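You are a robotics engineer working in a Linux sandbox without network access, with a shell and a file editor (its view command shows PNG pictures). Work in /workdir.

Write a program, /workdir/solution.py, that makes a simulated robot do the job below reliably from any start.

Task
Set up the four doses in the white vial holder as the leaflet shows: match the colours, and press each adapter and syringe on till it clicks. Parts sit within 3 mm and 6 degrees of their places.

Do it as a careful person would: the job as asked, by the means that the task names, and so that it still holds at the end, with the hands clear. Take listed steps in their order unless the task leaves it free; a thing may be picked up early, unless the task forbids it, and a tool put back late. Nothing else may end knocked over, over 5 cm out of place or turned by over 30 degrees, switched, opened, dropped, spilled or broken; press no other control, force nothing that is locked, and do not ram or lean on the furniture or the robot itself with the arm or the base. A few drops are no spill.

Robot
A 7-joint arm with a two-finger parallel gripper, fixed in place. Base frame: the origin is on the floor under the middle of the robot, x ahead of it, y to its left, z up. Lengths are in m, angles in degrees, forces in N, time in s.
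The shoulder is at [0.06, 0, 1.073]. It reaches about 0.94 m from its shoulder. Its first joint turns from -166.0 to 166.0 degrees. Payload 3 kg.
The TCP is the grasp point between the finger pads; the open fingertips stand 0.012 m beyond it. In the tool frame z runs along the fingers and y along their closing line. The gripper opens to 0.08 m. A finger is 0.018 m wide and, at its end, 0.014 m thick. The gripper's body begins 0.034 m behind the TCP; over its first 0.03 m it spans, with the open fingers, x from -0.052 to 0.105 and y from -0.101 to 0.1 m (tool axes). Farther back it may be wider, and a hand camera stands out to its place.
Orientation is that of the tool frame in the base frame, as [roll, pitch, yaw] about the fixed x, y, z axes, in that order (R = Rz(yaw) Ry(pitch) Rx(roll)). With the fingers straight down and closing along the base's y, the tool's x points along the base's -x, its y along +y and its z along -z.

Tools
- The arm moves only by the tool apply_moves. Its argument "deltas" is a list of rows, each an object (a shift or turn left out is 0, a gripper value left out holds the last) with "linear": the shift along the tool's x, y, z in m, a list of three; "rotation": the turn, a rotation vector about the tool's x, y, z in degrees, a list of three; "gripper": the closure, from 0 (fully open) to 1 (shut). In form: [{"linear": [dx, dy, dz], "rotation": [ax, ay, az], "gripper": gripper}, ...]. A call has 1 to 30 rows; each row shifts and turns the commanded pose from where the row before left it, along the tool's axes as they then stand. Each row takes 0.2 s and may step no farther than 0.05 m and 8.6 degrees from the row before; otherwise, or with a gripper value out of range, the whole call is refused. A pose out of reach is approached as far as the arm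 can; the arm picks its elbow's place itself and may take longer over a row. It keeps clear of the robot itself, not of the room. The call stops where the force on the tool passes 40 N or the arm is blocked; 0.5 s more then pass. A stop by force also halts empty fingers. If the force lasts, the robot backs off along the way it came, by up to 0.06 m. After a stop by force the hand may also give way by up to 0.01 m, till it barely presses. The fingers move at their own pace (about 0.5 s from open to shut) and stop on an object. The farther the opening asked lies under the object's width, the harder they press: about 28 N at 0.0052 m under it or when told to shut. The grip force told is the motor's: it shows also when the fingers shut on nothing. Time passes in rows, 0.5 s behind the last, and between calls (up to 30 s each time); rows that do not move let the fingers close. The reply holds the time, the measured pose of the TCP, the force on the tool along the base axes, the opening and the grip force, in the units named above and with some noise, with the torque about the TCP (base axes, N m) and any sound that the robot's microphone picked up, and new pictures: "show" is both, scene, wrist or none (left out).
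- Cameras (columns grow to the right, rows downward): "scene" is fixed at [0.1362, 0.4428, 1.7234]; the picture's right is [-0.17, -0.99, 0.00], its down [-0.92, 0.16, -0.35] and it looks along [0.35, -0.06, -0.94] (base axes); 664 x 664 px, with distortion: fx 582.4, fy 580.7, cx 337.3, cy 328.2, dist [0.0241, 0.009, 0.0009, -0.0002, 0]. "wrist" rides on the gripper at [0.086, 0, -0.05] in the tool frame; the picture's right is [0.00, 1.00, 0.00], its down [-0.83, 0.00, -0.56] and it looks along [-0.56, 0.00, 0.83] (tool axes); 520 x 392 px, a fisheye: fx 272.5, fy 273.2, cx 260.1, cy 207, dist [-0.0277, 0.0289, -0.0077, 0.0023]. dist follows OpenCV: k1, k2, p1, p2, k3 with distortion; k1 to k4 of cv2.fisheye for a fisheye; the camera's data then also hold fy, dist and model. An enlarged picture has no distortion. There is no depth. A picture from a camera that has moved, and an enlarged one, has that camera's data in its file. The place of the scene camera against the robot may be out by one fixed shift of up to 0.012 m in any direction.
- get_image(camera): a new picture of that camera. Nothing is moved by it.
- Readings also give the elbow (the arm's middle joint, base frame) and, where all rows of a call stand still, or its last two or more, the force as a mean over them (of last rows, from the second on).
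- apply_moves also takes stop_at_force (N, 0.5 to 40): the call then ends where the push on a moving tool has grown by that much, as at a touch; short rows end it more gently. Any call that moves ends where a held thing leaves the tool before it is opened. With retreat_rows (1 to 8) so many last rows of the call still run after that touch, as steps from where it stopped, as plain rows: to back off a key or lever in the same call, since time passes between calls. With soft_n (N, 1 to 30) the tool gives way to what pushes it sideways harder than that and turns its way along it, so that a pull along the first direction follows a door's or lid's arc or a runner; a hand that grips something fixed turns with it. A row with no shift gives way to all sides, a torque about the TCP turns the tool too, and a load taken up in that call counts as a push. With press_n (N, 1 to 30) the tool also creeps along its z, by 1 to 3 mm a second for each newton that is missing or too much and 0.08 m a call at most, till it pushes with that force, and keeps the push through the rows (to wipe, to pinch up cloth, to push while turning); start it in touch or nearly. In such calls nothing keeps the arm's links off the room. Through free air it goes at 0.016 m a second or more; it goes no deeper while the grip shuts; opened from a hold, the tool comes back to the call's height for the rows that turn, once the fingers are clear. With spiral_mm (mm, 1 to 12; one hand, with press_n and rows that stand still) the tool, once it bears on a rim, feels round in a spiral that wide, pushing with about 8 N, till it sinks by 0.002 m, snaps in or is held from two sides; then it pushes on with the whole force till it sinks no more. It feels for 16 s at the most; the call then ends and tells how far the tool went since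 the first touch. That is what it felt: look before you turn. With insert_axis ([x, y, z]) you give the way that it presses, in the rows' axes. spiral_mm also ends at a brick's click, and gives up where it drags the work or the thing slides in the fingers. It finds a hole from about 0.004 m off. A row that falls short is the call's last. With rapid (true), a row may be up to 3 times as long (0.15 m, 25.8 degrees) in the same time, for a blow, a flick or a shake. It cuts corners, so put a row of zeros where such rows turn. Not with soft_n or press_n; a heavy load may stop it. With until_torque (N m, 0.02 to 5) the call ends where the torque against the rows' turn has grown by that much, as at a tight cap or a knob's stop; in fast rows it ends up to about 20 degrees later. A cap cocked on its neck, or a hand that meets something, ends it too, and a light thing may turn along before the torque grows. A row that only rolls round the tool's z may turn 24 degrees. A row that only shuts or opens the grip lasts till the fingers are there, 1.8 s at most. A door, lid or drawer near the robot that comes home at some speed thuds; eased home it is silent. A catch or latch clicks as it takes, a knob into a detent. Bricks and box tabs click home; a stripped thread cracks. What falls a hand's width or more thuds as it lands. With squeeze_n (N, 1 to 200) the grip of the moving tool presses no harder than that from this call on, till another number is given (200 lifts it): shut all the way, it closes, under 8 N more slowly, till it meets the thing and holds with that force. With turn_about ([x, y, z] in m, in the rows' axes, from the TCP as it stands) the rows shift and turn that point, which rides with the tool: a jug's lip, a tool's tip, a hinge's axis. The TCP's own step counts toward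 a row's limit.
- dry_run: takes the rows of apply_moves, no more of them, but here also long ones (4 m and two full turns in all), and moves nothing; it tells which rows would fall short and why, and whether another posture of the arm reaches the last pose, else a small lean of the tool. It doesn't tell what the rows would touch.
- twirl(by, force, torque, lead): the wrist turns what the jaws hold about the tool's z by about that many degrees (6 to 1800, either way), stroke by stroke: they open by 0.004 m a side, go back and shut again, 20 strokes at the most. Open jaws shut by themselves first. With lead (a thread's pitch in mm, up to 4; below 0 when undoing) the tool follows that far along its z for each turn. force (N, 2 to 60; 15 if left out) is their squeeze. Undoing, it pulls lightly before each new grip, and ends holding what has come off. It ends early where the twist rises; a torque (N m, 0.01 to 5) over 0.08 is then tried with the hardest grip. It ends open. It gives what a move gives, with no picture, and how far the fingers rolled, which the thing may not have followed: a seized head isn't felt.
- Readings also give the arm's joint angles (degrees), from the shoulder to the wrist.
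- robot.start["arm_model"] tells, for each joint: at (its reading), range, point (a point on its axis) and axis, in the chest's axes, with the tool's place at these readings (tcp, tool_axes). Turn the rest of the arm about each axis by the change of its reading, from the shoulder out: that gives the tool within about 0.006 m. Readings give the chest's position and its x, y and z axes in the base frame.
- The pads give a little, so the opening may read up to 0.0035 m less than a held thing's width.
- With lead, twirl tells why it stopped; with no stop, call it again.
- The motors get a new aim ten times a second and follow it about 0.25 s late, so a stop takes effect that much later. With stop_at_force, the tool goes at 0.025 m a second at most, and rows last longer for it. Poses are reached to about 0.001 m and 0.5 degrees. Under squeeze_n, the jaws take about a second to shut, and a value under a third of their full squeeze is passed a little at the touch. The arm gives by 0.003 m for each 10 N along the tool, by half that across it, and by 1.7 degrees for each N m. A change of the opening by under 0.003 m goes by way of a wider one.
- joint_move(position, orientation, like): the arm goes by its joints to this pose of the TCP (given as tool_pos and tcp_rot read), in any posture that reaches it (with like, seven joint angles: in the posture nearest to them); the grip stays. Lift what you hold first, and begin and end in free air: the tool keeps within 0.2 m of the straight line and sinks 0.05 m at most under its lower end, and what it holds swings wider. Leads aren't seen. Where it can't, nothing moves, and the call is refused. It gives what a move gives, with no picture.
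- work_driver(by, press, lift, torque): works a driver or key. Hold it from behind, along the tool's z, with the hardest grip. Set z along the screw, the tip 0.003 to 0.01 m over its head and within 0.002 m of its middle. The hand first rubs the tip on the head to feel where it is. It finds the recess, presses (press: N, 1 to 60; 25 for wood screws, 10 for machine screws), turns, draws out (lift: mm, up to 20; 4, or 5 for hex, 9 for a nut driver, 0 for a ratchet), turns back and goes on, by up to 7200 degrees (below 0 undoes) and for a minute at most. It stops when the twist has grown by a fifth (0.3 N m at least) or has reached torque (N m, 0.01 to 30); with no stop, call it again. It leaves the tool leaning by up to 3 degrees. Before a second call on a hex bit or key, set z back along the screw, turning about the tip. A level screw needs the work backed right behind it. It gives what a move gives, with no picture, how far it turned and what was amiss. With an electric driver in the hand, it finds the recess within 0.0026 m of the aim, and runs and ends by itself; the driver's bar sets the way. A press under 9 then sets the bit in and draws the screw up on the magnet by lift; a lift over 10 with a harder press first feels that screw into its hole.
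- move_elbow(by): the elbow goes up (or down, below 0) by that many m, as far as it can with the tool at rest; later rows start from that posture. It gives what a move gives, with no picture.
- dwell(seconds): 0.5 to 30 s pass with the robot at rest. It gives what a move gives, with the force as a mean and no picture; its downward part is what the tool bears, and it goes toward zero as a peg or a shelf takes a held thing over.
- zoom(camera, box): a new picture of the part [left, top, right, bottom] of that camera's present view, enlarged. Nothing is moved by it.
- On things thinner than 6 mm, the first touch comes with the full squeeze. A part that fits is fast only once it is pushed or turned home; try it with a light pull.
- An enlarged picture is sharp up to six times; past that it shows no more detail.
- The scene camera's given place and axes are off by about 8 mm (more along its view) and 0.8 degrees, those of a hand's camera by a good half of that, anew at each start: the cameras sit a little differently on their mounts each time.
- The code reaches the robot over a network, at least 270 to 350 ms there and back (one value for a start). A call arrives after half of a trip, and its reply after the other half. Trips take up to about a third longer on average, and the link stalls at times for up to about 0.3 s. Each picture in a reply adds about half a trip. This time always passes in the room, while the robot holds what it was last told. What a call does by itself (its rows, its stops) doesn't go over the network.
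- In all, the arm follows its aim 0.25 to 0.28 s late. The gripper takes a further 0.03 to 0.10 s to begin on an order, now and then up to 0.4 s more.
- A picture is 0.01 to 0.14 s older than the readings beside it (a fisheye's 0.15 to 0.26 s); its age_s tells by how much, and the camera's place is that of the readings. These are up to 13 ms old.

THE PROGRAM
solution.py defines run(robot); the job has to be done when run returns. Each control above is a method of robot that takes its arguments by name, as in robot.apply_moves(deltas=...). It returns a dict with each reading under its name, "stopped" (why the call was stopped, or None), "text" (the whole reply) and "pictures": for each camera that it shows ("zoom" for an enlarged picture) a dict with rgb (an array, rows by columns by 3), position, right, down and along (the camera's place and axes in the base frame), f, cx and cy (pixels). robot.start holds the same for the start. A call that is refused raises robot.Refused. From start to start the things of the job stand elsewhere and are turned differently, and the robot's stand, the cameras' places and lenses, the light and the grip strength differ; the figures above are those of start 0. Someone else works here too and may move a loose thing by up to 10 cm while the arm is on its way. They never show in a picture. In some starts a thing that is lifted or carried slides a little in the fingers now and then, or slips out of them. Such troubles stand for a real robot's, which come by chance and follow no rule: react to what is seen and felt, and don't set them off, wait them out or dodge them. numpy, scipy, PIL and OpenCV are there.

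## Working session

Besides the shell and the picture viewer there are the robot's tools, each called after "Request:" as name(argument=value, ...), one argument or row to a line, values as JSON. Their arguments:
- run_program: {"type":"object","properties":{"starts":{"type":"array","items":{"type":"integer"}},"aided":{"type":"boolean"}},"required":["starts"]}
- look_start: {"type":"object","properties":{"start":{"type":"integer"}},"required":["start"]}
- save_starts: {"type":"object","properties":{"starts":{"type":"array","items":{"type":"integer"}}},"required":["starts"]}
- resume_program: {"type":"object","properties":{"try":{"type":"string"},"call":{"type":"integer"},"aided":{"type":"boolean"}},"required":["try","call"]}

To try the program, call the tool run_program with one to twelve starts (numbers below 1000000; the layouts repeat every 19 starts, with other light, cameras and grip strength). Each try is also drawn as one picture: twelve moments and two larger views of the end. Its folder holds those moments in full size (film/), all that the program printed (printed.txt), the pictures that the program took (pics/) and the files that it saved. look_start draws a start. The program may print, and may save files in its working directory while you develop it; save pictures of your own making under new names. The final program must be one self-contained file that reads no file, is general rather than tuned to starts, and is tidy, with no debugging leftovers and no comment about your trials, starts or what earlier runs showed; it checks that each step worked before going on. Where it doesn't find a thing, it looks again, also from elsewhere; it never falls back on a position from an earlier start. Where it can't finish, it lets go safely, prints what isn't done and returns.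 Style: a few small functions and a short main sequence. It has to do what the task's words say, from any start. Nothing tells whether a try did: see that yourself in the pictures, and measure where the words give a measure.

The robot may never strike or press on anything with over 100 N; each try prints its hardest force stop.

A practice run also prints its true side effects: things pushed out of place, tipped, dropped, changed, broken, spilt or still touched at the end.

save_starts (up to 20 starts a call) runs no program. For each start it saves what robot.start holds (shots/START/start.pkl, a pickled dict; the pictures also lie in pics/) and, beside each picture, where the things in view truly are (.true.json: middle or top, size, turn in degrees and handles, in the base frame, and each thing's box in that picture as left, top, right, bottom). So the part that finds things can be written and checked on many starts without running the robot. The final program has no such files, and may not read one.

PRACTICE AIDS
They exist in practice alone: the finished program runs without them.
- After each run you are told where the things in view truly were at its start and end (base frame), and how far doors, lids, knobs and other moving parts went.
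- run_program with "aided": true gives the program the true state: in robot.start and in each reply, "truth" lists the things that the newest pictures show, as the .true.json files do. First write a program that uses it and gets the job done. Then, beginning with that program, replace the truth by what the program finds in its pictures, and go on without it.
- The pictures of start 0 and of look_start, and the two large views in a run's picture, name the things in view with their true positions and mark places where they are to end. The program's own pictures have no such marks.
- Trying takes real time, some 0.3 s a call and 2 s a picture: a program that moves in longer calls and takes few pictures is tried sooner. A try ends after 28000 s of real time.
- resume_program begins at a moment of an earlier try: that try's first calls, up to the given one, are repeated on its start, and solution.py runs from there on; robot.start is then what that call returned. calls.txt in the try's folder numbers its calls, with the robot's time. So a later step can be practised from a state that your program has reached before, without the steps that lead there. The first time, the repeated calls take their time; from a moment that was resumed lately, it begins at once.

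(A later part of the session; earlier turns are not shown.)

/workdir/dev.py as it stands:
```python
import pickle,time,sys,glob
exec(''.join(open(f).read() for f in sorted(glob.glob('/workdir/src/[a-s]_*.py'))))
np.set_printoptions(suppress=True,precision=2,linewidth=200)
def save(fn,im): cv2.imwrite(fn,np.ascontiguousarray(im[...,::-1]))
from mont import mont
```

Request:
run_program(
  starts=[1026,1024,1041,1028,1029,1030,1031,1032,1036,1037,1038,1039],
  aided=true,
)

```text
start 1026: the program ran to its end; ended at 659 s after 341 calls; force stops 0; side effects: none; picture: runs/046_start1026/film.png
truly, at the start (base frame, m): neck plate middle [0.534, 0.578, 0.746], turned -44.0 degrees; blue band vial middle [0.343, 0.455, 0.775], turned -144.0 degrees; red band vial middle [0.198, 0.53, 0.775], turned -67.0 degrees; green band vial middle [0.389, 0.726, 0.775], turned -62.0 degrees; yellow band vial middle [0.278, 0.63, 0.775], turned -23.0 degrees; blue vial adapter middle [0.355, 0.345, 0.757], turned -53.0 degrees; blue band syringe middle [0.682, 0.402, 0.811], turned -51.0 degrees; red vial adapter middle [0.306, 0.529, 0.757], turned 39.0 degrees; red band syringe middle [0.597, 0.332, 0.811], turned -51.0 degrees; green vial adapter middle [0.43, 0.264, 0.757], turned 114.0 degrees; green band syringe middle [0.64, 0.367, 0.811], turned -51.0 degrees; yellow vial adapter middle [0.502, 0.145, 0.757], turned 25.0 degrees; yellow band syringe middle [0.551, 0.297, 0.811], turned -51.0 degrees
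truly, at the end (base frame, m): neck plate middle [0.458, 0.472, 0.799], turned -45.0 degrees; blue band vial middle [0.392, 0.538, 0.781], turned -142.0 degrees; red band vial middle [0.435, 0.494, 0.781], turned -66.0 degrees; green band vial middle [0.479, 0.451, 0.781], turned -62.0 degrees; yellow band vial middle [0.523, 0.406, 0.781], turned 178.0 degrees; blue vial adapter middle [0.392, 0.538, 0.824], turned -52.0 degrees; blue band syringe middle [0.392, 0.538, 0.897], turned -45.0 degrees; red vial adapter middle [0.435, 0.494, 0.824], turned 40.0 degrees; red band syringe middle [0.436, 0.494, 0.897], turned -45.0 degrees; green vial adapter middle [0.479, 0.451, 0.824], turned 114.0 degrees; green band syringe middle [0.48, 0.451, 0.897], turned -45.0 degrees; yellow vial adapter middle [0.523, 0.406, 0.824], turned -14.0 degrees; yellow band syringe middle [0.524, 0.406, 0.897], turned -46.0 degrees; syringe stand middle [0.617, 0.35, 0.76], turned -51.0 degrees
truly, parts that move: left spill locker door turns from 0 (shut) to 105 (open) degrees: 0 at the start, 0 to 0 on the way, 0 at the end; brown ward carton right bottom flap turns from 90 (shut) to 0 (open) degrees: -0 at the start, -0 to -0 on the way, -0 at the end; brown ward carton right wall turns from 90 (shut) to 0 (open) degrees: 2 at the start, 2 to 2 on the way, 2 at the end; brown ward carton right top flap turns from 90 (shut) to 0 (open) degrees: -0 at the start, -0 to -0 on the way, -0 at the end
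All four doses are set up.

start 1024: the program ran to its end; ended at 642 s after 339 calls; force stops 0; side effects: none; picture: runs/046_start1024/film.png
truly, at the start (base frame, m): neck plate middle [0.427, 0.453, 0.746], turned -43.0 degrees; blue band vial middle [0.243, 0.53, 0.775], turned 133.0 degrees; red band vial middle [0.121, 0.487, 0.775], turned -74.0 degrees; green band vial middle [0.274, 0.6, 0.775], turned -180.0 degrees; yellow band vial middle [0.2, 0.468, 0.775], turned -37.0 degrees; blue vial adapter middle [0.277, 0.315, 0.757], turned 31.0 degrees; blue band syringe middle [0.559, 0.29, 0.811], turned -41.0 degrees; red vial adapter middle [0.293, 0.253, 0.757], turned 180.0 degrees; red band syringe middle [0.488, 0.205, 0.811], turned -41.0 degrees; green vial adapter middle [0.211, 0.279, 0.757], turned -127.0 degrees; green band syringe middle [0.525, 0.248, 0.811], turned -41.0 degrees; yellow vial adapter middle [0.193, 0.391, 0.757], turned 58.0 degrees; yellow band syringe middle [0.45, 0.162, 0.811], turned -41.0 degrees; syringe stand middle [0.505, 0.226, 0.76], turned -40.0 degrees; left spill locker door middle [0.842, 0.156, 0.925], turned to 0.0 degrees (shut 0.0, open 105.0)
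truly, at the end (base frame, m): neck plate middle [0.351, 0.366, 0.799], turned -45.0 degrees; blue band vial middle [0.285, 0.432, 0.781], turned 133.0 degrees; red band vial middle [0.329, 0.388, 0.781], turned -73.0 degrees; green band vial middle [0.373, 0.345, 0.781], turned 180.0 degrees; yellow band vial middle [0.417, 0.3, 0.781], turned 173.0 degrees; blue vial adapter middle [0.285, 0.432, 0.824], turned 31.0 degrees; blue band syringe middle [0.286, 0.432, 0.897], turned -45.0 degrees; red vial adapter middle [0.329, 0.388, 0.824], turned 179.0 degrees; red band syringe middle [0.33, 0.388, 0.897], turned -45.0 degrees; green vial adapter middle [0.373, 0.345, 0.824], turned -128.0 degrees; green band syringe middle [0.373, 0.345, 0.897], turned -45.0 degrees; yellow vial adapter middle [0.417, 0.301, 0.824], turned 98.0 degrees; yellow band syringe middle [0.417, 0.301, 0.897], turned -45.0 degrees; syringe stand middle [0.506, 0.226, 0.76], turned -40.0 degrees
truly, parts that move: left spill locker door turns from 0 (shut) to 105 (open) degrees: 0 at the start, 0 to 0 on the way, 0 at the end; brown ward carton right wall turns from 90 (shut) to 0 (open) degrees: 2 at the start, 2 to 2 on the way, 2 at the end; brown ward carton right bottom flap turns from 90 (shut) to 0 (open) degrees: -0 at the start, -0 to -0 on the way, -0 at the end
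All four doses are set up.

start 1041: the program ran to its end; ended at 742 s after 375 calls; force stops 0; side effects: none; picture: runs/046_start1041/film.png
truly, at the start (base frame, m): neck plate middle [0.427, 0.424, 0.746], turned -41.0 degrees; blue band vial middle [0.192, 0.454, 0.775], turned 95.0 degrees; red band vial middle [0.085, 0.419, 0.775], turned 150.0 degrees; green band vial middle [0.236, 0.536, 0.775], turned -131.0 degrees; yellow band vial middle [0.191, 0.289, 0.775], turned 28.0 degrees; blue vial adapter middle [0.307, 0.296, 0.757], turned -133.0 degrees; blue band syringe middle [0.523, 0.229, 0.811], turned -50.0 degrees; red vial adapter middle [0.32, 0.239, 0.757], turned 21.0 degrees; red band syringe middle [0.439, 0.157, 0.811], turned -50.0 degrees; green vial adapter middle [0.123, 0.484, 0.757], turned -36.0 degrees; green band syringe middle [0.482, 0.193, 0.811], turned -50.0 degrees; yellow vial adapter middle [0.213, 0.224, 0.757], turned -142.0 degrees; yellow band syringe middle [0.394, 0.121, 0.811], turned -50.0 degrees; red tape gun middle [0.062, 0.626, 0.769], turned 55.0 degrees; brown ward carton right wall middle [-0.122, 0.761, 0.744], turned to 2.0 degrees (shut 90.0, open 0.0); brown ward carton right bottom flap middle [-0.184, 0.7, 0.744], turned to -0.0 degrees (shut 90.0, open 0.0)
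truly, at the end (base frame, m): neck plate middle [0.352, 0.366, 0.799], turned -45.0 degrees; blue band vial middle [0.285, 0.432, 0.781], turned 94.0 degrees; red band vial middle [0.33, 0.389, 0.781], turned 150.0 degrees; green band vial middle [0.373, 0.344, 0.781], turned -129.0 degrees; yellow band vial middle [0.417, 0.301, 0.781], turned -122.0 degrees; blue vial adapter middle [0.285, 0.432, 0.824], turned -135.0 degrees; blue band syringe middle [0.286, 0.432, 0.897], turned -45.0 degrees; red vial adapter middle [0.33, 0.389, 0.824], turned 21.0 degrees; red band syringe middle [0.33, 0.389, 0.897], turned -45.0 degrees; green vial adapter middle [0.373, 0.344, 0.824], turned -34.0 degrees; green band syringe middle [0.374, 0.344, 0.897], turned -45.0 degrees; yellow vial adapter middle [0.417, 0.301, 0.824], turned -122.0 degrees; yellow band syringe middle [0.417, 0.301, 0.897], turned -45.0 degrees; syringe stand middle [0.46, 0.175, 0.76], turned -50.0 degrees; dose leaflet middle [0.562, 0.573, 0.873], turned -34.0 degrees
truly, parts that move: brown ward carton right wall turns from 90 (shut) to 0 (open) degrees: 2 at the start, 2 to 2 on the way, 2 at the end; brown ward carton right bottom flap turns from 90 (shut) to 0 (open) degrees: -0 at the start, -0 to -0 on the way, -0 at the end; left spill locker door turns from 0 (shut) to 105 (open) degrees: 0 at the start, 0 to 0 on the way, 0 at the end
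Trouble with the neck plate: the hand met something on its way down.
All four doses are set up.

start 1028: the program ran to its end; ended at 740 s after 358 calls; force stops 0; side effects: none; picture: runs/046_start1028/film.png
truly, at the start (base frame, m): neck plate middle [0.44, 0.423, 0.746], turned -43.0 degrees; blue band vial middle [0.213, 0.535, 0.775], turned 31.0 degrees; red band vial middle [0.15, 0.339, 0.775], turned 86.0 degrees; green band vial middle [0.296, 0.567, 0.775], turned -156.0 degrees; yellow band vial middle [0.115, 0.452, 0.775], turned -37.0 degrees; blue vial adapter middle [0.355, 0.259, 0.757], turned 38.0 degrees; blue band syringe middle [0.615, 0.32, 0.811], turned -46.0 degrees; red vial adapter middle [0.438, 0.131, 0.757], turned -3.0 degrees; red band syringe middle [0.536, 0.243, 0.811], turned -46.0 degrees; green vial adapter middle [0.362, 0.14, 0.757], turned 10.0 degrees; green band syringe middle [0.576, 0.282, 0.811], turned -46.0 degrees; yellow vial adapter middle [0.311, 0.183, 0.757], turned -99.0 degrees; yellow band syringe middle [0.494, 0.204, 0.811], turned -46.0 degrees; syringe stand middle [0.554, 0.262, 0.76], turned -46.0 degrees
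truly, at the end (base frame, m): neck plate middle [0.351, 0.365, 0.799], turned -45.0 degrees; blue band vial middle [0.285, 0.431, 0.781], turned 31.0 degrees; red band vial middle [0.329, 0.387, 0.781], turned 86.0 degrees; green band vial middle [0.373, 0.343, 0.781], turned -156.0 degrees; yellow band vial middle [0.417, 0.299, 0.781], turned -77.0 degrees; blue vial adapter middle [0.285, 0.431, 0.824], turned 37.0 degrees; blue band syringe middle [0.285, 0.431, 0.897], turned -46.0 degrees; red vial adapter middle [0.329, 0.387, 0.824], turned -4.0 degrees; red band syringe middle [0.329, 0.387, 0.897], turned -45.0 degrees; green vial adapter middle [0.373, 0.343, 0.824], turned 13.0 degrees; green band syringe middle [0.374, 0.343, 0.897], turned -44.0 degrees; yellow vial adapter middle [0.417, 0.299, 0.824], turned -80.0 degrees; yellow band syringe middle [0.418, 0.299, 0.897], turned -45.0 degrees; syringe stand middle [0.554, 0.262, 0.76], turned -46.0 degrees
truly, parts that move: left spill locker door turns from 0 (shut) to 105 (open) degrees: 0 at the start, 0 to 0 on the way, 0 at the end; brown ward carton right wall turns from 90 (shut) to 0 (open) degrees: 2 at the start, 2 to 2 on the way, 2 at the end; brown ward carton right bottom flap turns from 90 (shut) to 0 (open) degrees: -0 at the start, -0 to -0 on the way, -0 at the end
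Trouble with the adapter of dose 3: it is no longer where it was seen.
All four doses are set up.

start 1029: the program ran to its end; ended at 690 s after 336 calls; force stops 0; side effects: none; picture: runs/046_start1029/film.png
truly, at the start (base frame, m): neck plate middle [0.46, 0.521, 0.746], turned -28.0 degrees; blue band vial middle [0.294, 0.405, 0.775], turned 176.0 degrees; red band vial middle [0.144, 0.425, 0.775], turned -141.0 degrees; green band vial middle [0.221, 0.651, 0.775], turned 131.0 degrees; yellow band vial middle [0.146, 0.584, 0.775], turned 109.0 degrees; blue vial adapter middle [0.215, 0.465, 0.757], turned -80.0 degrees; blue band syringe middle [0.56, 0.322, 0.811], turned -45.0 degrees; red vial adapter middle [0.291, 0.26, 0.757], turned 121.0 degrees; red band syringe middle [0.483, 0.243, 0.811], turned -45.0 degrees; green vial adapter middle [0.303, 0.614, 0.757], turned 120.0 degrees; green band syringe middle [0.522, 0.283, 0.811], turned -45.0 degrees; yellow vial adapter middle [0.173, 0.354, 0.757], turned 31.0 degrees; yellow band syringe middle [0.441, 0.203, 0.811], turned -45.0 degrees; syringe stand middle [0.501, 0.263, 0.76], turned -45.0 degrees; dose leaflet middle [0.525, 0.744, 0.873], turned -40.0 degrees
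truly, at the end (base frame, m): neck plate middle [0.352, 0.436, 0.799], turned -45.0 degrees; blue band vial middle [0.285, 0.502, 0.781], turned 177.0 degrees; red band vial middle [0.33, 0.459, 0.781], turned -142.0 degrees; green band vial middle [0.373, 0.415, 0.781], turned 131.0 degrees; yellow band vial middle [0.417, 0.371, 0.781], turned 119.0 degrees; blue vial adapter middle [0.285, 0.502, 0.824], turned -78.0 degrees; blue band syringe middle [0.286, 0.503, 0.897], turned -45.0 degrees; red vial adapter middle [0.33, 0.459, 0.824], turned 119.0 degrees; red band syringe middle [0.33, 0.459, 0.897], turned -45.0 degrees; green vial adapter middle [0.373, 0.415, 0.824], turned 119.0 degrees; green band syringe middle [0.374, 0.414, 0.897], turned -44.0 degrees; yellow vial adapter middle [0.417, 0.371, 0.824], turned 30.0 degrees; yellow band syringe middle [0.418, 0.371, 0.897], turned -44.0 degrees; syringe stand middle [0.501, 0.263, 0.76], turned -45.0 degrees
truly, parts that move: left spill locker door turns from 0 (shut) to 105 (open) degrees: 0 at the start, 0 to 0 on the way, 0 at the end; brown ward carton right wall turns from 90 (shut) to 0 (open) degrees: 2 at the start, 2 to 2 on the way, 2 at the end; brown ward carton right top flap turns from 90 (shut) to 0 (open) degrees: -0 at the start, -0 to -0 on the way, -0 at the end; brown ward carton right bottom flap turns from 90 (shut) to 0 (open) degrees: -0 at the start, -0 to -0 on the way, -0 at the end
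Trouble with the adapter of dose 1: it is no longer where it was seen.
All four doses are set up.

start 1030: the program ran to its end; ended at 720 s after 357 calls; force stops 0; side effects: none; picture: runs/046_start1030/film.png
truly, at the start (base frame, m): neck plate middle [0.789, 0.186, 0.746], turned -96.0 degrees; blue band vial middle [0.473, 0.341, 0.775], turned -6.0 degrees; red band vial middle [0.581, 0.318, 0.775], turned 9.0 degrees; green band vial middle [0.692, 0.316, 0.775], turned 168.0 degrees; yellow band vial middle [0.484, 0.209, 0.775], turned 53.0 degrees; blue vial adapter middle [0.565, 0.024, 0.757], turned -107.0 degrees; blue band syringe middle [0.752, -0.088, 0.811], turned -84.0 degrees; red vial adapter middle [0.557, 0.203, 0.757], turned 95.0 degrees; red band syringe middle [0.642, -0.101, 0.811], turned -84.0 degrees; green vial adapter middle [0.56, 0.109, 0.757], turned 28.0 degrees; green band syringe middle [0.697, -0.095, 0.811], turned -84.0 degrees; yellow vial adapter middle [0.479, 0.084, 0.757], turned -20.0 degrees; yellow band syringe middle [0.584, -0.106, 0.811], turned -84.0 degrees
truly, at the end (base frame, m): neck plate middle [0.657, 0.111, 0.799], turned -90.0 degrees; blue band vial middle [0.657, 0.204, 0.781], turned -6.0 degrees; red band vial middle [0.657, 0.142, 0.781], turned 53.0 degrees; green band vial middle [0.657, 0.08, 0.781], turned 179.0 degrees; yellow band vial middle [0.657, 0.018, 0.781], turned -76.0 degrees; blue vial adapter middle [0.657, 0.204, 0.824], turned -105.0 degrees; blue band syringe middle [0.657, 0.203, 0.897], turned -92.0 degrees; red vial adapter middle [0.657, 0.142, 0.824], turned 90.0 degrees; red band syringe middle [0.657, 0.141, 0.897], turned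 -93.0 degrees; green vial adapter middle [0.657, 0.08, 0.824], turned 31.0 degrees; green band syringe middle [0.658, 0.079, 0.897], turned -90.0 degrees; yellow vial adapter middle [0.658, 0.018, 0.824], turned 25.0 degrees; yellow band syringe middle [0.658, 0.018, 0.897], turned -89.0 degrees; syringe stand middle [0.669, -0.097, 0.76], turned -84.0 degrees
truly, parts that move: left spill locker door turns from 0 (shut) to 105 (open) degrees: 0 at the start, 0 to 0 on the way, 0 at the end; brown ward carton right bottom flap turns from 90 (shut) to 0 (open) degrees: -0 at the start, -0 to -0 on the way, -0 at the end; brown ward carton right wall turns from 90 (shut) to 0 (open) degrees: 2 at the start, 2 to 2 on the way, 2 at the end; brown ward carton right top flap turns from 90 (shut) to 0 (open) degrees: -0 at the start, -0 to -0 on the way, -0 at the end
Trouble with the vial of dose 2: it is no longer where it was seen.
All four doses are set up.

start 1031: the program ran to its end; ended at 651 s after 339 calls; force stops 0; side effects: none; picture: runs/046_start1031/film.png
truly, at the start (base frame, m): neck plate middle [0.444, 0.51, 0.746], turned -47.0 degrees; blue band vial middle [0.137, 0.413, 0.775], turned 12.0 degrees; red band vial middle [0.162, 0.54, 0.775], turned -117.0 degrees; green band vial middle [0.284, 0.621, 0.775], turned -128.0 degrees; yellow band vial middle [0.271, 0.36, 0.775], turned -141.0 degrees; blue vial adapter middle [0.202, 0.292, 0.757], turned -136.0 degrees; blue band syringe middle [0.492, 0.271, 0.811], turned -44.0 degrees; red vial adapter middle [0.202, 0.488, 0.757], turned -58.0 degrees; red band syringe middle [0.415, 0.192, 0.811], turned -44.0 degrees; green vial adapter middle [0.196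, 0.352, 0.757], turned -149.0 degrees; green band syringe middle [0.455, 0.232, 0.811], turned -44.0 degrees; yellow vial adapter middle [0.328, 0.324, 0.757], turned 16.0 degrees; yellow band syringe middle [0.375, 0.151, 0.811], turned -44.0 degrees; syringe stand middle [0.433, 0.211, 0.76], turned -44.0 degrees; dose leaflet middle [0.484, 0.707, 0.873], turned -41.0 degrees
truly, at the end (base frame, m): neck plate middle [0.351, 0.437, 0.799], turned -45.0 degrees; blue band vial middle [0.286, 0.502, 0.781], turned 11.0 degrees; red band vial middle [0.329, 0.458, 0.781], turned -116.0 degrees; green band vial middle [0.373, 0.415, 0.781], turned -129.0 degrees; yellow band vial middle [0.416, 0.371, 0.781], turned -92.0 degrees; blue vial adapter middle [0.286, 0.502, 0.824], turned -118.0 degrees; blue band syringe middle [0.287, 0.502, 0.897], turned -44.0 degrees; red vial adapter middle [0.329, 0.458, 0.824], turned -56.0 degrees; red band syringe middle [0.329, 0.458, 0.897], turned -45.0 degrees; green vial adapter middle [0.374, 0.415, 0.824], turned -147.0 degrees; green band syringe middle [0.374, 0.415, 0.897], turned -44.0 degrees; yellow vial adapter middle [0.416, 0.371, 0.824], turned -14.0 degrees; yellow band syringe middle [0.417, 0.371, 0.897], turned -44.0 degrees; syringe stand middle [0.434, 0.211, 0.76], turned -44.0 degrees
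truly, parts that move: left spill locker door turns from 0 (shut) to 105 (open) degrees: 0 at the start, 0 to 0 on the way, 0 at the end; brown ward carton right wall turns from 90 (shut) to 0 (open) degrees: 2 at the start, 2 to 2 on the way, 2 at the end
All four doses are set up.

start 1032: the program ran to its end; ended at 592 s after 314 calls; force stops 0; side effects: none; picture: runs/046_start1032/film.png
truly, at the start (base frame, m): neck plate middle [0.526, 0.537, 0.746], turned -43.0 degrees; blue band vial middle [0.253, 0.382, 0.775], turned -90.0 degrees; red band vial middle [0.31, 0.741, 0.775], turned 144.0 degrees; green band vial middle [0.214, 0.608, 0.775], turned -141.0 degrees; yellow band vial middle [0.357, 0.284, 0.775], turned -97.0 degrees; blue vial adapter middle [0.221, 0.53, 0.757], turned -73.0 degrees; blue band syringe middle [0.566, 0.381, 0.811], turned -44.0 degrees; red vial adapter middle [0.312, 0.431, 0.757], turned -29.0 degrees; red band syringe middle [0.49, 0.301, 0.811], turned -44.0 degrees; green vial adapter middle [0.143, 0.529, 0.757], turned -87.0 degrees; green band syringe middle [0.529, 0.341, 0.811], turned -44.0 degrees; yellow vial adapter middle [0.183, 0.455, 0.757], turned 109.0 degrees; yellow band syringe middle [0.45, 0.26, 0.811], turned -44.0 degrees; syringe stand middle [0.508, 0.321, 0.76], turned -44.0 degrees
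truly, at the end (base frame, m): neck plate middle [0.387, 0.472, 0.799], turned -45.0 degrees; blue band vial middle [0.32, 0.538, 0.781], turned -90.0 degrees; red band vial middle [0.364, 0.494, 0.781], turned 144.0 degrees; green band vial middle [0.408, 0.45, 0.781], turned -141.0 degrees; yellow band vial middle [0.452, 0.406, 0.781], turned -137.0 degrees; blue vial adapter middle [0.32, 0.538, 0.824], turned -73.0 degrees; blue band syringe middle [0.321, 0.538, 0.897], turned -46.0 degrees; red vial adapter middle [0.364, 0.494, 0.824], turned -28.0 degrees; red band syringe middle [0.365, 0.494, 0.897], turned -45.0 degrees; green vial adapter middle [0.408, 0.45, 0.824], turned -87.0 degrees; green band syringe middle [0.409, 0.45, 0.897], turned -45.0 degrees; yellow vial adapter middle [0.452, 0.406, 0.824], turned 49.0 degrees; yellow band syringe middle [0.453, 0.405, 0.897], turned -45.0 degrees; syringe stand middle [0.507, 0.321, 0.76], turned -44.0 degrees
truly, parts that move: left spill locker door turns from 0 (shut) to 105 (open) degrees: 0 at the start, 0 to 0 on the way, 0 at the end; brown ward carton back top flap turns from 90 (shut) to 0 (open) degrees: 0 at the start, 0 to 0 on the way, 0 at the end; brown ward carton right top flap turns from 90 (shut) to 0 (open) degrees: -0 at the start, -0 to -0 on the way, -0 at the end; brown ward carton right wall turns from 90 (shut) to 0 (open) degrees: 2 at the start, 2 to 2 on the way, 2 at the end; brown ward carton right bottom flap turns from 90 (shut) to 0 (open) degrees: -0 at the start, -0 to -0 on the way, -0 at the end
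All four doses are set up.

start 1036: the program ran to its end; ended at 680 s after 337 calls; force stops 0; side effects: none; picture: runs/046_start1036/film.png
truly, at the start (base frame, m): neck plate middle [0.496, 0.609, 0.746], turned 130.0 degrees; blue band vial middle [0.32, 0.321, 0.775], turned 36.0 degrees; red band vial middle [0.124, 0.461, 0.775], turned 136.0 degrees; green band vial middle [0.195, 0.49, 0.775], turned -105.0 degrees; yellow band vial middle [0.158, 0.615, 0.775], turned -44.0 degrees; blue vial adapter middle [0.391, 0.194, 0.757], turned 22.0 degrees; blue band syringe middle [0.575, 0.341, 0.811], turned -53.0 degrees; red vial adapter middle [0.617, 0.393, 0.757], turned -19.0 degrees; red band syringe middle [0.487, 0.274, 0.811], turned -53.0 degrees; green vial adapter middle [0.253, 0.676, 0.757], turned 163.0 degrees; green band syringe middle [0.532, 0.308, 0.811], turned -53.0 degrees; yellow vial adapter middle [0.332, 0.42, 0.757], turned 45.0 degrees; yellow band syringe middle [0.44, 0.24, 0.811], turned -53.0 degrees; syringe stand middle [0.508, 0.291, 0.76], turned -53.0 degrees; red tape gun middle [0.097, 0.732, 0.769], turned 55.0 degrees
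truly, at the end (base frame, m): neck plate middle [0.387, 0.472, 0.799], turned 135.0 degrees; blue band vial middle [0.321, 0.537, 0.781], turned 36.0 degrees; red band vial middle [0.365, 0.494, 0.781], turned 136.0 degrees; green band vial middle [0.408, 0.449, 0.781], turned -104.0 degrees; yellow band vial middle [0.453, 0.405, 0.781], turned -13.0 degrees; blue vial adapter middle [0.321, 0.537, 0.824], turned 23.0 degrees; blue band syringe middle [0.322, 0.538, 0.897], turned -45.0 degrees; red vial adapter middle [0.365, 0.494, 0.824], turned -21.0 degrees; red band syringe middle [0.366, 0.495, 0.897], turned -45.0 degrees; green vial adapter middle [0.408, 0.449, 0.824], turned 155.0 degrees; green band syringe middle [0.409, 0.449, 0.897], turned -44.0 degrees; yellow vial adapter middle [0.453, 0.405, 0.824], turned 46.0 degrees; yellow band syringe middle [0.454, 0.405, 0.897], turned -45.0 degrees; syringe stand middle [0.508, 0.291, 0.76], turned -53.0 degrees
truly, parts that move: left spill locker door turns from 0 (shut) to 105 (open) degrees: 0 at the start, 0 to 0 on the way, 0 at the end; brown ward carton right bottom flap turns from 90 (shut) to 0 (open) degrees: -0 at the start, -0 to -0 on the way, -0 at the end; brown ward carton right wall turns from 90 (shut) to 0 (open) degrees: 2 at the start, 2 to 2 on the way, 2 at the end; brown ward carton right top flap turns from 90 (shut) to 0 (open) degrees: -0 at the start, -0 to -0 on the way, -0 at the end
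All four doses are set up.

start 1037: the program ran to its end; ended at 671 s after 348 calls; force stops 0; side effects: none; picture: runs/046_start1037/film.png
truly, at the start (base frame, m): neck plate middle [0.463, 0.535, 0.746], turned -43.0 degrees; blue band vial middle [0.345, 0.773, 0.775], turned -1.0 degrees; red band vial middle [0.12, 0.555, 0.775], turned 93.0 degrees; green band vial middle [0.238, 0.48, 0.775], turned -51.0 degrees; yellow band vial middle [0.094, 0.475, 0.775], turned -179.0 degrees; blue vial adapter middle [0.275, 0.677, 0.757], turned 34.0 degrees; blue band syringe middle [0.619, 0.401, 0.811], turned -47.0 degrees; red vial adapter middle [0.351, 0.414, 0.757], turned -93.0 degrees; red band syringe middle [0.539, 0.325, 0.811], turned -47.0 degrees; green vial adapter middle [0.251, 0.6, 0.757], turned -75.0 degrees; green band syringe middle [0.58, 0.363, 0.811], turned -47.0 degrees; yellow vial adapter middle [0.391, 0.261, 0.757], turned -55.0 degrees; yellow band syringe middle [0.497, 0.286, 0.811], turned -47.0 degrees
truly, at the end (base frame, m): neck plate middle [0.387, 0.472, 0.799], turned -45.0 degrees; blue band vial middle [0.32, 0.537, 0.781], turned 29.0 degrees; red band vial middle [0.364, 0.495, 0.781], turned 92.0 degrees; green band vial middle [0.408, 0.45, 0.781], turned -51.0 degrees; yellow band vial middle [0.452, 0.406, 0.781], turned 41.0 degrees; blue vial adapter middle [0.32, 0.537, 0.824], turned 34.0 degrees; blue band syringe middle [0.321, 0.538, 0.897], turned -45.0 degrees; red vial adapter middle [0.365, 0.495, 0.824], turned -95.0 degrees; red band syringe middle [0.365, 0.494, 0.897], turned -45.0 degrees; green vial adapter middle [0.408, 0.45, 0.824], turned -76.0 degrees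; green band syringe middle [0.409, 0.45, 0.897], turned -45.0 degrees; yellow vial adapter middle [0.452, 0.406, 0.824], turned -54.0 degrees; yellow band syringe middle [0.453, 0.406, 0.897], turned -45.0 degrees; syringe stand middle [0.558, 0.344, 0.76], turned -47.0 degrees
truly, parts that move: left spill locker door turns from 0 (shut) to 105 (open) degrees: 0 at the start, 0 to 0 on the way, 0 at the end; brown ward carton right top flap turns from 90 (shut) to 0 (open) degrees: -0 at the start, -0 to -0 on the way, -0 at the end; brown ward carton right bottom flap turns from 90 (shut) to 0 (open) degrees: -0 at the start, -0 to -0 on the way, -0 at the end; brown ward carton right wall turns from 90 (shut) to 0 (open) degrees: 2 at the start, 2 to 2 on the way, 2 at the end
All four doses are set up.

start 1038: the program ran to its end; ended at 770 s after 375 calls; force stops 0; side effects: none; picture: runs/046_start1038/film.png
truly, at the start (base frame, m): neck plate middle [0.461, 0.671, 0.746], turned -58.0 degrees; blue band vial middle [0.224, 0.765, 0.775], turned 139.0 degrees; red band vial middle [0.353, 0.44, 0.775], turned 21.0 degrees; green band vial middle [0.318, 0.809, 0.775], turned 88.0 degrees; yellow band vial middle [0.131, 0.699, 0.775], turned 134.0 degrees; blue vial adapter middle [0.168, 0.603, 0.757], turned 38.0 degrees; blue band syringe middle [0.585, 0.502, 0.811], turned -45.0 degrees; red vial adapter middle [0.412, 0.345, 0.757], turned -127.0 degrees; red band syringe middle [0.507, 0.423, 0.811], turned -45.0 degrees; green vial adapter middle [0.208, 0.487, 0.757], turned 55.0 degrees; green band syringe middle [0.547, 0.462, 0.811], turned -45.0 degrees; yellow vial adapter middle [0.274, 0.518, 0.757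], turned 76.0 degrees; yellow band syringe middle [0.466, 0.382, 0.811], turned -45.0 degrees; syringe stand middle [0.525, 0.442, 0.76], turned -45.0 degrees
truly, at the end (base frame, m): neck plate middle [0.352, 0.577, 0.799], turned -45.0 degrees; blue band vial middle [0.285, 0.644, 0.781], turned 58.0 degrees; red band vial middle [0.329, 0.6, 0.781], turned -19.0 degrees; green band vial middle [0.373, 0.556, 0.781], turned 37.0 degrees; yellow band vial middle [0.417, 0.512, 0.781], turned 132.0 degrees; blue vial adapter middle [0.285, 0.644, 0.824], turned 40.0 degrees; blue band syringe middle [0.285, 0.644, 0.897], turned -45.0 degrees; red vial adapter middle [0.329, 0.6, 0.824], turned -126.0 degrees; red band syringe middle [0.33, 0.6, 0.897], turned -45.0 degrees; green vial adapter middle [0.373, 0.556, 0.824], turned 56.0 degrees; green band syringe middle [0.373, 0.556, 0.897], turned -45.0 degrees; yellow vial adapter middle [0.418, 0.512, 0.824], turned 73.0 degrees; yellow band syringe middle [0.418, 0.512, 0.897], turned -45.0 degrees; syringe stand middle [0.526, 0.442, 0.76], turned -45.0 degrees
truly, parts that move: left spill locker door turns from 0 (shut) to 105 (open) degrees: 0 at the start, 0 to 0 on the way, 0 at the end; brown ward carton right top flap turns from 90 (shut) to 0 (open) degrees: -0 at the start, -0 to -0 on the way, -0 at the end; brown ward carton right wall turns from 90 (shut) to 0 (open) degrees: 2 at the start, 2 to 2 on the way, 2 at the end; brown ward carton right bottom flap turns from 90 (shut) to 0 (open) degrees: -0 at the start, -0 to -0 on the way, -0 at the end
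Trouble with the vial of dose 1: it is no longer where it was seen.
Trouble with the vial of dose 1: the arm was stopped on its way.
All four doses are set up.

start 1039: the program ran to its end; ended at 659 s after 340 calls; force stops 0; side effects: none; picture: runs/046_start1039/film.png
truly, at the start (base frame, m): neck plate middle [0.428, 0.452, 0.746], turned -43.0 degrees; blue band vial middle [0.116, 0.476, 0.775], turned 68.0 degrees; red band vial middle [0.073, 0.417, 0.775], turned 145.0 degrees; green band vial middle [0.263, 0.597, 0.775], turned 19.0 degrees; yellow band vial middle [0.188, 0.316, 0.775], turned 132.0 degrees; blue vial adapter middle [0.147, 0.396, 0.757], turned -102.0 degrees; blue band syringe middle [0.56, 0.288, 0.811], turned -39.0 degrees; red vial adapter middle [0.373, 0.242, 0.757], turned -42.0 degrees; red band syringe middle [0.491, 0.201, 0.811], turned -39.0 degrees; green vial adapter middle [0.333, 0.303, 0.757], turned -178.0 degrees; green band syringe middle [0.527, 0.245, 0.811], turned -39.0 degrees; yellow vial adapter middle [0.292, 0.166, 0.757], turned -85.0 degrees; yellow band syringe middle [0.455, 0.157, 0.811], turned -39.0 degrees; syringe stand middle [0.507, 0.223, 0.76], turned -39.0 degrees; dose leaflet middle [0.556, 0.558, 0.873], turned -47.0 degrees
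truly, at the end (base frame, m): neck plate middle [0.351, 0.366, 0.799], turned -45.0 degrees; blue band vial middle [0.285, 0.432, 0.781], turned 69.0 degrees; red band vial middle [0.329, 0.388, 0.781], turned 139.0 degrees; green band vial middle [0.373, 0.344, 0.781], turned 20.0 degrees; yellow band vial middle [0.417, 0.3, 0.781], turned -17.0 degrees; blue vial adapter middle [0.285, 0.432, 0.824], turned -91.0 degrees; blue band syringe middle [0.286, 0.432, 0.897], turned -46.0 degrees; red vial adapter middle [0.329, 0.388, 0.824], turned -40.0 degrees; red band syringe middle [0.329, 0.388, 0.897], turned -45.0 degrees; green vial adapter middle [0.373, 0.344, 0.824], turned -178.0 degrees; green band syringe middle [0.374, 0.344, 0.897], turned -45.0 degrees; yellow vial adapter middle [0.417, 0.3, 0.824], turned -42.0 degrees; yellow band syringe middle [0.417, 0.3, 0.897], turned -45.0 degrees; syringe stand middle [0.507, 0.222, 0.76], turned -39.0 degrees; dose leaflet middle [0.556, 0.558, 0.873], turned -47.0 degrees
truly, parts that move: left spill locker door turns from 0 (shut) to 105 (open) degrees: 0 at the start, 0 to 0 on the way, 0 at the end; brown ward carton right wall turns from 90 (shut) to 0 (open) degrees: 2 at the start, 2 to 2 on the way, 2 at the end; brown ward carton right bottom flap turns from 90 (shut) to 0 (open) degrees: -0 at the start, -0 to -0 on the way, -0 at the end
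All four doses are set up.
```

```bash
cd /workdir; OMP_NUM_THREADS=1 python rep.py runs/046_* 2>&1 | tail -80; grep -h "slid down\|came along" runs/046_*/printed.txt | head -60
```

```text
046_start1024 OK worst [np.float64(0.9), 1] calls 339 t 642.3
   extra presses 1
046_start1026 OK worst [np.float64(1.0), 1] calls 341 t 659.1
   extra presses 2
046_start1028 OK worst [np.float64(1.2), 1] calls 358 t 739.5
   [200] green vial adapter moved [76. 24.  0.] tilt 0 (last seen 199)
   [201] green vial adapter moved [14.  5.  0.] tilt 0 (last seen 200)
   [201] TROUBLE adapter 2 it is no longer where it was seen
   extra presses 1
046_start1029 OK worst [np.float64(1.2), 1] calls 336 t 689.6
   [139] blue vial adapter moved [ 23. -59.   0.] tilt 0 (last seen 138)
   [140] TROUBLE adapter 0 it is no longer where it was seen
046_start1030 OK worst [np.float64(1.2), 1] calls 357 t 719.7
   [45] red band vial moved [-21. -60.   0.] tilt 0 (last seen 44)
   [46] TROUBLE vial 1 it is no longer where it was seen
   [213]   held 0.0142 0.7400 [4.2 0.1 3.7] tilt -0.4 yaw -0.0 [ 4.  0. -3.]
   [233]   held 0.0136 0.7400 [3.6 0.2 3.6] tilt -0.2 yaw -0.0 [ 4.  0. -3.]
   [270]   held 0.0100 0.8800 [ -0.1  -0.6 -12.7] tilt -0.0 yaw -8.7 [0. 0. 8.]
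   [281] NOTE came along 0.0030 [-0.7, -0.1, 0.4]
   [297]   held 0.0102 0.9000 [ -0.1   1.  -12.7] tilt 0.1 yaw -6.7 [ 0.  0. 13.]
   extra presses 1
046_start1031 OK worst [np.float64(1.9), 1] calls 339 t 650.5
   extra presses 1
046_start1032 OK worst [np.float64(1.8), 1] calls 314 t 591.9
046_start1036 OK worst [np.float64(2.0), 1] calls 337 t 679.4
   [237]   held 0.0146 0.7800 [ 3.5 -0.   1.2] tilt -7.7 yaw 0.1 [0. 0. 0.]
   extra presses 1
046_start1037 OK worst [np.float64(1.4), 1] calls 348 t 671.0
   extra presses 2
046_start1038 OK worst [np.float64(1.4), 1] calls 375 t 769.5
   [25] blue band vial moved [-1. 60.  0.] tilt 0 (last seen 24)
   [26] blue band vial moved [ 0. 21.  0.] tilt 0 (last seen 25)
   [26] TROUBLE vial 0 it is no longer where it was seen
   [45] TROUBLE vial 0 the arm was stopped on its way
   [276]   held 0.0142 0.7800 [ 3.1 -0.1  0.1] tilt -7.2 yaw 0.1 [0. 0. 0.]
   extra presses 1
046_start1039 OK worst [np.float64(1.5), 1] calls 340 t 658.7
   extra presses 1
046_start1041 OK worst [np.float64(1.3), 1] calls 375 t 741.4
   [127] TROUBLE plate None the hand met something on its way down
   extra presses 2
```

```bash
cd /workdir; cat src/z_dev.py rep.py t31.py; ls runs/046_start1038; sed -n 1,40p src/f_work.py
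```

```text
import pickle, time
np.set_printoptions(suppress=True, precision=1, linewidth=200)
LOG = []
NOTES = open("notes.txt", "w")


def debug(*things):
    def show(t):
        if isinstance(t, np.ndarray):
            return str((t * 1000).round(1))
        return "%.4f" % t if isinstance(t, (float, np.floating)) else str(t)
    print("[%d]" % len(LOG), *map(show, things), file=NOTES, flush=True)


plain_call, plain_move, plain_run = Arm.call, Arm.move, run


def logged_call(self, control, **arguments):
    reply = plain_call(self, control, **arguments)
    LOG.append(dict(control=control, arguments=arguments, aim=self.aim, reply=dict(reply)))
    if reply.get("stopped") and ("stop_at_force" not in arguments or "leaves" in str(reply["stopped"])):
        debug("STOP", reply["stopped"])
    if "heard" in reply and reply["heard"] != "snap":
        debug("HEARD", reply["heard"])
    return reply


def logged_move(self, *goals, **options):
    done = plain_move(self, *goals, **options)
    LOG[-1]["after"] = self.aim
    return done


def run(robot):
    Arm.call, Arm.move = logged_call, logged_move
    try:
        plain_run(robot)
    finally:
        pickle.dump(LOG, open("log.pkl", "wb"))
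"""report on runs: final truth against seats, disturbances, notable notes"""
from dev import *
import re,os
COL=['blue','red','green','yellow']
def name(p): return 'neck plate' if p==PLATE else {'vial':'%s band vial','adapter':'%s vial adapter','syringe':'%s band syringe'}[p.kind]%COL[p.colour]
Z={'vial':0.781,'plate':0.799,'adapter':0.824,'syringe':0.897}
for run in sys.argv[1:]:
    L=pickle.load(open(run+'/log.pkl','rb'));notes=open(run+'/notes.txt').read()
    m=re.search(r'holder \[(.*?)\] (\S+)',notes)
    H=pose(np.array(m[1].split(),float)/1000,float(m[2])) if m else np.eye(4)
    last={};ev=[]
    for i,l in enumerate(L,1):
        r=l['reply']
        if 'tool_pos' in r: tcp=np.array(r['tool_pos']);w=r['grip_width']
        for t in r.get('truth',[]):
            n=t['name'];c=np.array(t['centre'])
            if n in last and np.linalg.norm(c-last[n][0])>0.004:
                far=np.linalg.norm(c[:2]-tcp[:2])>0.04
                if far: ev.append('   [%d] %s moved %s tilt %s (last seen %d)'%(i,n,((c-last[n][0])*1000).round(),t.get('tilt'),last[n][2]))
            last[n]=(c,t,i)
    bad=[];worst=[0,0]
    if last:
      for p in PARTS:
        c,t,_=last.get(name(p),(np.zeros(3),{},0))
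        s=put(H,(0 if p==PLATE else WELLS[p.colour],0,0));s[2]=Z[p.kind]
        e=np.linalg.norm(c-s)*1000;worst=[max(worst[0],round(e,1)),max(worst[1],t.get('tilt',0))]
        if e>2.5 or t.get('tilt',0)>4: bad.append('%s %.0fmm %sdeg'%(name(p),e,t.get('tilt')))
    tm=[l['reply']['time'] for l in L if 'time' in l['reply']][-1]
    print(os.path.basename(run),'OK' if last and not bad else 'unaided' if not last else 'BAD %s'%bad[:3],'worst',worst,'calls',len(L),'t',tm)
    for e in ev[:6]: print(e)
    shown=0
    for ln in notes.splitlines():
        k=re.search(r'held (\S+) (\S+) \[(.*?)\] tilt (\S+)',ln)
        big=k and (abs(np.array(k[3].split(),float)).max()>3.5 or abs(float(k[4]))>5.5 or float(k[2])<0.55)
        if re.search('TROUBLE|STOP|HEARD|NOTE',ln) or big:
            shown+=1
            if shown<=14: print('  ',ln[:170])
    extra=notes.count('pressed')-13
    if extra>0: print('   extra presses',extra)
from dev import *
L=pickle.load(open(sys.argv[1]+'/log.pkl','rb'))
for i in range(int(sys.argv[2])-1,min(len(L),int(sys.argv[3]))):
    l=L[i];r=l['reply']
    if 'tool_pos' in r:
        print(i+1,len(l['arguments'].get('deltas',[])),l['arguments'].get('stop_at_force',''),'aim',(l.get('after',l['aim'])[:3,3]*1000).round(1),'pos',np.array(r['tool_pos'])*1000,r['tcp_rot'][:2],'F',r['force'],r['grip_width'],r['grasp_force'],(r['stopped'] or '')[:60],r.get('heard',''))
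calls.txt
film
film.png
log.pkl
notes.txt
pics
printed.txt
solution.py


# ---------------------------------------------------------------- taking and setting parts

def best_hand(bench, part, opening, *choices):
    """The roomiest hand pose in reach and its room, from the first list of choices that gives room enough.

    Where several have room, it is one that needs little leaning and turning.
    """
    boxes, points, easy = hand_boxes(opening), bench.obstacles(part), wrist_yaw(bench.arm.aim)
    points = points[np.linalg.norm((points - sum(choices, [])[0][:3, 3])[:, :2], axis=1) < 0.3]

    def merit(T):
        room = gap(T, boxes, points)
        return 5 * min(room, 0.005) + 0.2 * min(room, 0.02) - 4e-4 * tilt_of(T) - 2.5e-5 * abs(wrist_yaw(T) - easy)
    best, most = None, -np.inf
    for poses in choices:
        T = max(filter(in_reach, poses), key=merit, default=None)
        if T is not None and gap(T, boxes, points) > most:
            best, most = T, gap(T, boxes, points)
        if most > ROOM:
            break
    return best, most


def come_down(arm, grip, opening):
    arm.move(shifted(grip, 0.035 * UP), width=opening, rest=2)
    if not arm.ease(shifted(grip, 0.011 * UP)) or arm.feel(grip, 4):
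        raise Trouble("the hand met something on its way down")


def take(bench, part, grip, opening):
    """Comes down to the grip, shuts the fingers and checks what they hold."""
    arm = bench.arm
    come_down(arm, grip, opening)
    arm.shut()
    held = inv(arm.pose) @ bench.places[part]
    squared_by_pads = nudge([0, 0, 0, *np.cross(held[:3, 2], held[:3, 2] * [1, 0, 1])])
    bench.load, bench.held, bench.opening = part, squared_by_pads @ held, opening
    if measure(bench, [np.eye(4)]) < 0.45 or abs((bench.held @ inv(held))[0, 3]) > 0.004:
```

```bash
cd /workdir; sed -n '/^\[26[0-9]\]/,/^\[315\]/p' runs/046_start1030/notes.txt | head -60; python t31.py runs/046_start1030 272 310
```

```text
[261]   hover 0.8750 [ 2.3 -2.1 -0. ] 0.6000
[268]   held 0.0106 0.9600 [ 0.8 -0.2 -0.6] tilt -1.1 yaw -0.7 [0. 0. 0.]
[269]   weight [0.02, 0.21, -0.25]
[270]   held 0.0100 0.8800 [ -0.1  -0.6 -12.7] tilt -0.0 yaw -8.7 [0. 0. 8.]
[270]   carry 9 0.1013
[272]   held 0.0100 0.9300 [ 0.1  0.2 -0.1] tilt -0.1 yaw -2.2 [0. 0. 0.]
[275]   over [-0.4  0.1]
[277]   held 0.0100 0.9000 [ 0.4 -1.4  0.1] tilt -0.1 yaw -0.8 [0. 0. 0.]
[277]   pressed [ 0.5 -0.  -0.6] 0.5000 ['snap']
[279]   slid down 0.0131 -0.0010 [0.0, -0.2, 26.2] None
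[281] NOTE came along 0.0030 [-0.7, -0.1, 0.4]
[284]   slid down 0.0131 -0.0197 [-0.9, -0.8, 7.6] None
[286] pick syringe 1 7 0 0 0.0023
[288]   hover 0.8482 [-5.1  0.1 -0.2] 1.7000
[295]   held 0.0102 0.9400 [ 0.9 -1.3 -0.4] tilt -1.0 yaw -0.7 [0. 0. 0.]
[296]   weight [-0.19, 0.17, -0.31]
[297]   held 0.0102 0.9000 [ -0.1   1.  -12.7] tilt 0.1 yaw -6.7 [ 0.  0. 13.]
[297]   carry 7 0.0399
[299]   held 0.0101 0.9300 [ 0.2  0.6 -0. ] tilt -0.1 yaw -1.5 [0. 0. 0.]
[302]   over [-0.4  0. ]
[304]   held 0.0101 0.9400 [ 0.6 -0.1  0.2] tilt -0.2 yaw -2.3 [0. 0. 0.]
[304]   pressed [ 0.4  0.6 -0.4] 0.2000 ['snap']
[306]   slid down 0.0129 -0.0151 [-0.5, 0.3, 0.1] None
[308] pick syringe 2 7 0 0 0.0130
[310]   hover 0.8304 [-1.3  0.3  0.4] 2.1000
[317]   held 0.0104 0.9000 [ 0.7 -1.8 -0.6] tilt -1.1 yaw -2.1 [0. 0. 0.]
[318]   weight [-0.08, -0.28, -0.06]
[319]   held 0.0104 0.9500 [ 0.1  0.7 -0.2] tilt -0.2 yaw 2.3 [0. 0. 0.]
[319]   carry 0 0.0331
[321]   held 0.0103 0.9700 [0.1 0.4 0.1] tilt 0.0 yaw -1.0 [0. 0. 0.]
[324]   over [0.4 0.3]
[326]   held 0.0102 0.9700 [ 0.1 -0.1  0.1] tilt 0.0 yaw -0.3 [0. 0. 0.]
[326]   pressed [ 0.3  0.3 -0.5] 0.4000 ['snap']
[328]   slid down 0.0006 -0.0032 [-0.6, -0.4, 0.3] None
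[330] pick syringe 3 7 0 0 0.0630
[332]   hover 0.7679 [-0.1  0.7  0.5] 1.2000
[339]   held 0.0104 0.9600 [ 1.3 -0.3 -1.1] tilt -1.5 yaw -0.8 [0. 0. 0.]
[340]   weight [-0.18, 0.19, 0.06]
[341]   held 0.0101 0.9700 [ 0.1 -0.1 -0. ] tilt -0.1 yaw -0.1 [0. 0. 0.]
[341]   carry 1 0.0338
[343]   held 0.0101 0.9800 [ 0.2 -0.   0.1] tilt -0.0 yaw -0.6 [0. 0. 0.]
[346]   over [ 0.3 -0.5]
[348]   held 0.0101 0.9500 [-0.  -0.7  0.4] tilt 0.3 yaw -0.9 [0. 0. 0.]
[348]   pressed [-0.3  1.  -0.1] 0.2000 ['snap']
[350]   slid down 0.0010 -0.0045 [-0.5, 0.0, -0.5] None
[356]   seated syringe 0 0.5600 0.0016
[356]   seated syringe 1 0.6200 0.0015
[356]   seated syringe 2 0.7100 0.0022
[356]   seated syringe 3 0.5000 0.0029
273 2 5 aim [657.8 201.9 975. ] pos [658.  201.6 974.6] [-179.9, 0.7] F [0.7, 0.1, -0.6] 0.01 33.9  
274 2 5 aim [657.8 201.9 970.4] pos [657.5 202.2 971.2] [179.7, 0.4] F [-0.3, 0.1, 0.2] 0.01 34.0  
275 2 5 aim [657.8 201.9 966.1] pos [657.4 202.  966.3] [179.6, 0.4] F [0.6, -0.7, -0.3] 0.01 34.3  
276 11 12 aim [658.7 202.  953.5] pos [658.7 202.  953.5] [-180.0, 0.4] F [-0.3, -0.3, 0.7] 0.01 34.1 stopped in row 9: the force on the tool changed by as much a snap
278 1  aim [657.8 201.9 953.5] pos [658.8 202.  953.7] [-180.0, 0.4] F [-0.1, 0.2, 0.2] 0.015 0.0  
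279 7 30 aim [657.8 201.9 937.4] pos [661.3 202.9 952.5] [-178.7, 0.5] F [0.0, -0.2, 26.2] 0.0151 0.5  
280 1  aim [657.8 201.9 937.4] pos [660.8 202.7 953.4] [-178.9, 0.4] F [-0.8, -1.5, 0.1] 0.028 0.1  
281 12 1.5 aim [660.9 202.6 953.6] pos [660.9 202.6 953.6] [-178.9, 0.3] F [-0.7, -0.1, 0.4] 0.028 0.0 stopped in row 2: the force on the tool changed by as much a 
282 3 8 aim [657.8 201.9 953.5] pos [658.  202.6 953.9] [179.9, 0.5] F [0.2, -0.7, -1.0] 0.0281 0.0  
283 1  aim [657.8 201.9 953.5] pos [658.1 202.5 953.7] [180.0, 0.4] F [0.6, -0.6, 2.1] 0.0149 0.1  
284 9 30 aim [657.8 201.9 931.4] pos [658.1 203.1 933.8] [179.9, 0.4] F [-0.9, -0.8, 7.6] 0.015 0.3  
285 1  aim [657.8 201.9 931.4] pos [657.9 203.  933.8] [179.8, 0.4] F [-0.1, -0.4, 1.1] 0.0278 0.1  
286 13 1.5 aim [657.8 201.9 993.5] pos [657.9 201.4 993.7] [179.8, 0.4] F [0.2, 0.3, -0.3] 0.0278 0.1  
287 14  aim [645.3 -99.9 905. ] pos [ 646.2 -100.9  905.5] [180.0, -0.1] F [0.0, 1.0, -0.5] 0.0597 0.1  
289 3  aim [ 642.8 -101.7  889.7] pos [ 643.1 -103.3  889.6] [180.0, -0.1] F [-0.1, 0.0, 0.8] 0.028 0.0  
290 3 5 aim [ 642.8 -101.7  881.6] pos [ 643.1 -100.4  881.1] [180.0, -0.1] F [0.2, 0.1, 0.5] 0.028 0.0  
291 2 5 aim [ 642.8 -101.7  873.4] pos [ 642.8 -100.9  874. ] [180.0, -0.1] F [-0.5, -0.9, 0.6] 0.028 0.0  
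292 3 5 aim [ 642.8 -101.7  865.7] pos [ 642.6 -102.1  865.5] [-179.9, 0.4] F [0.1, -0.2, -0.5] 0.028 0.0  
293 5 4 aim [ 642.8 -101.7  854.7] pos [ 643.5 -102.4  854.5] [-179.9, 0.3] F [-0.3, 0.7, 0.7] 0.028 0.0  
294 1  aim [ 642.8 -101.7  854.7] pos [ 643.3 -102.3  854.6] [179.6, 0.0] F [-1.5, 0.3, 0.2] 0.0102 34.4  
296 9  aim [ 642.8 -101.7  904.7] pos [ 642.7 -102.   904.6] [179.7, 0.0] F [-0.5, 0.4, -0.4] 0.0102 34.1  
298 20  aim [657.7 139.4 981. ] pos [658.6 139.7 979.6] [-179.7, -0.4] F [1.0, 0.0, -0.2] 0.0101 34.0  
300 2 5 aim [657.8 139.4 975.1] pos [658.  139.3 974.9] [179.8, 0.2] F [0.5, 0.0, -0.9] 0.0101 33.3  
301 2 5 aim [657.8 139.4 970.5] pos [657.9 139.3 971.5] [-179.9, -0.2] F [-0.1, -0.6, -0.3] 0.0101 33.8  
302 2 5 aim [657.8 139.4 966.1] pos [657.4 139.4 965.7] [-179.9, -0.2] F [-0.5, -0.1, 0.9] 0.0101 34.0  
303 11 12 aim [658.5 139.5 953.5] pos [658.5 139.5 953.5] [180.0, 0.0] F [0.4, 0.2, -0.3] 0.0101 33.7 stopped in row 8: the force on the tool changed by as much a snap
305 1  aim [657.8 139.4 953.5] pos [657.6 139.8 953.4] [179.8, 0.2] F [-0.3, -0.4, -0.9] 0.0151 0.1  
306 7 30 aim [657.8 139.4 937.6] pos [657.7 139.7 938.4] [179.8, 0.2] F [-0.5, 0.3, 0.1] 0.0151 0.2  
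307 1  aim [657.8 139.4 937.6] pos [657.7 139.7 938.5] [179.8, 0.2] F [-0.3, -0.4, -0.2] 0.0281 0.0  
308 12 1.5 aim [657.8 139.4 993.5] pos [657.  139.4 994. ] [179.8, 0.2] F [-0.1, -0.3, 0.6] 0.0281 0.1  
309 12  aim [697.3 -93.8 905. ] pos [696.5 -93.6 905.6] [179.8, 0.2] F [-0.1, -1.0, 0.1] 0.06 0.1  
```

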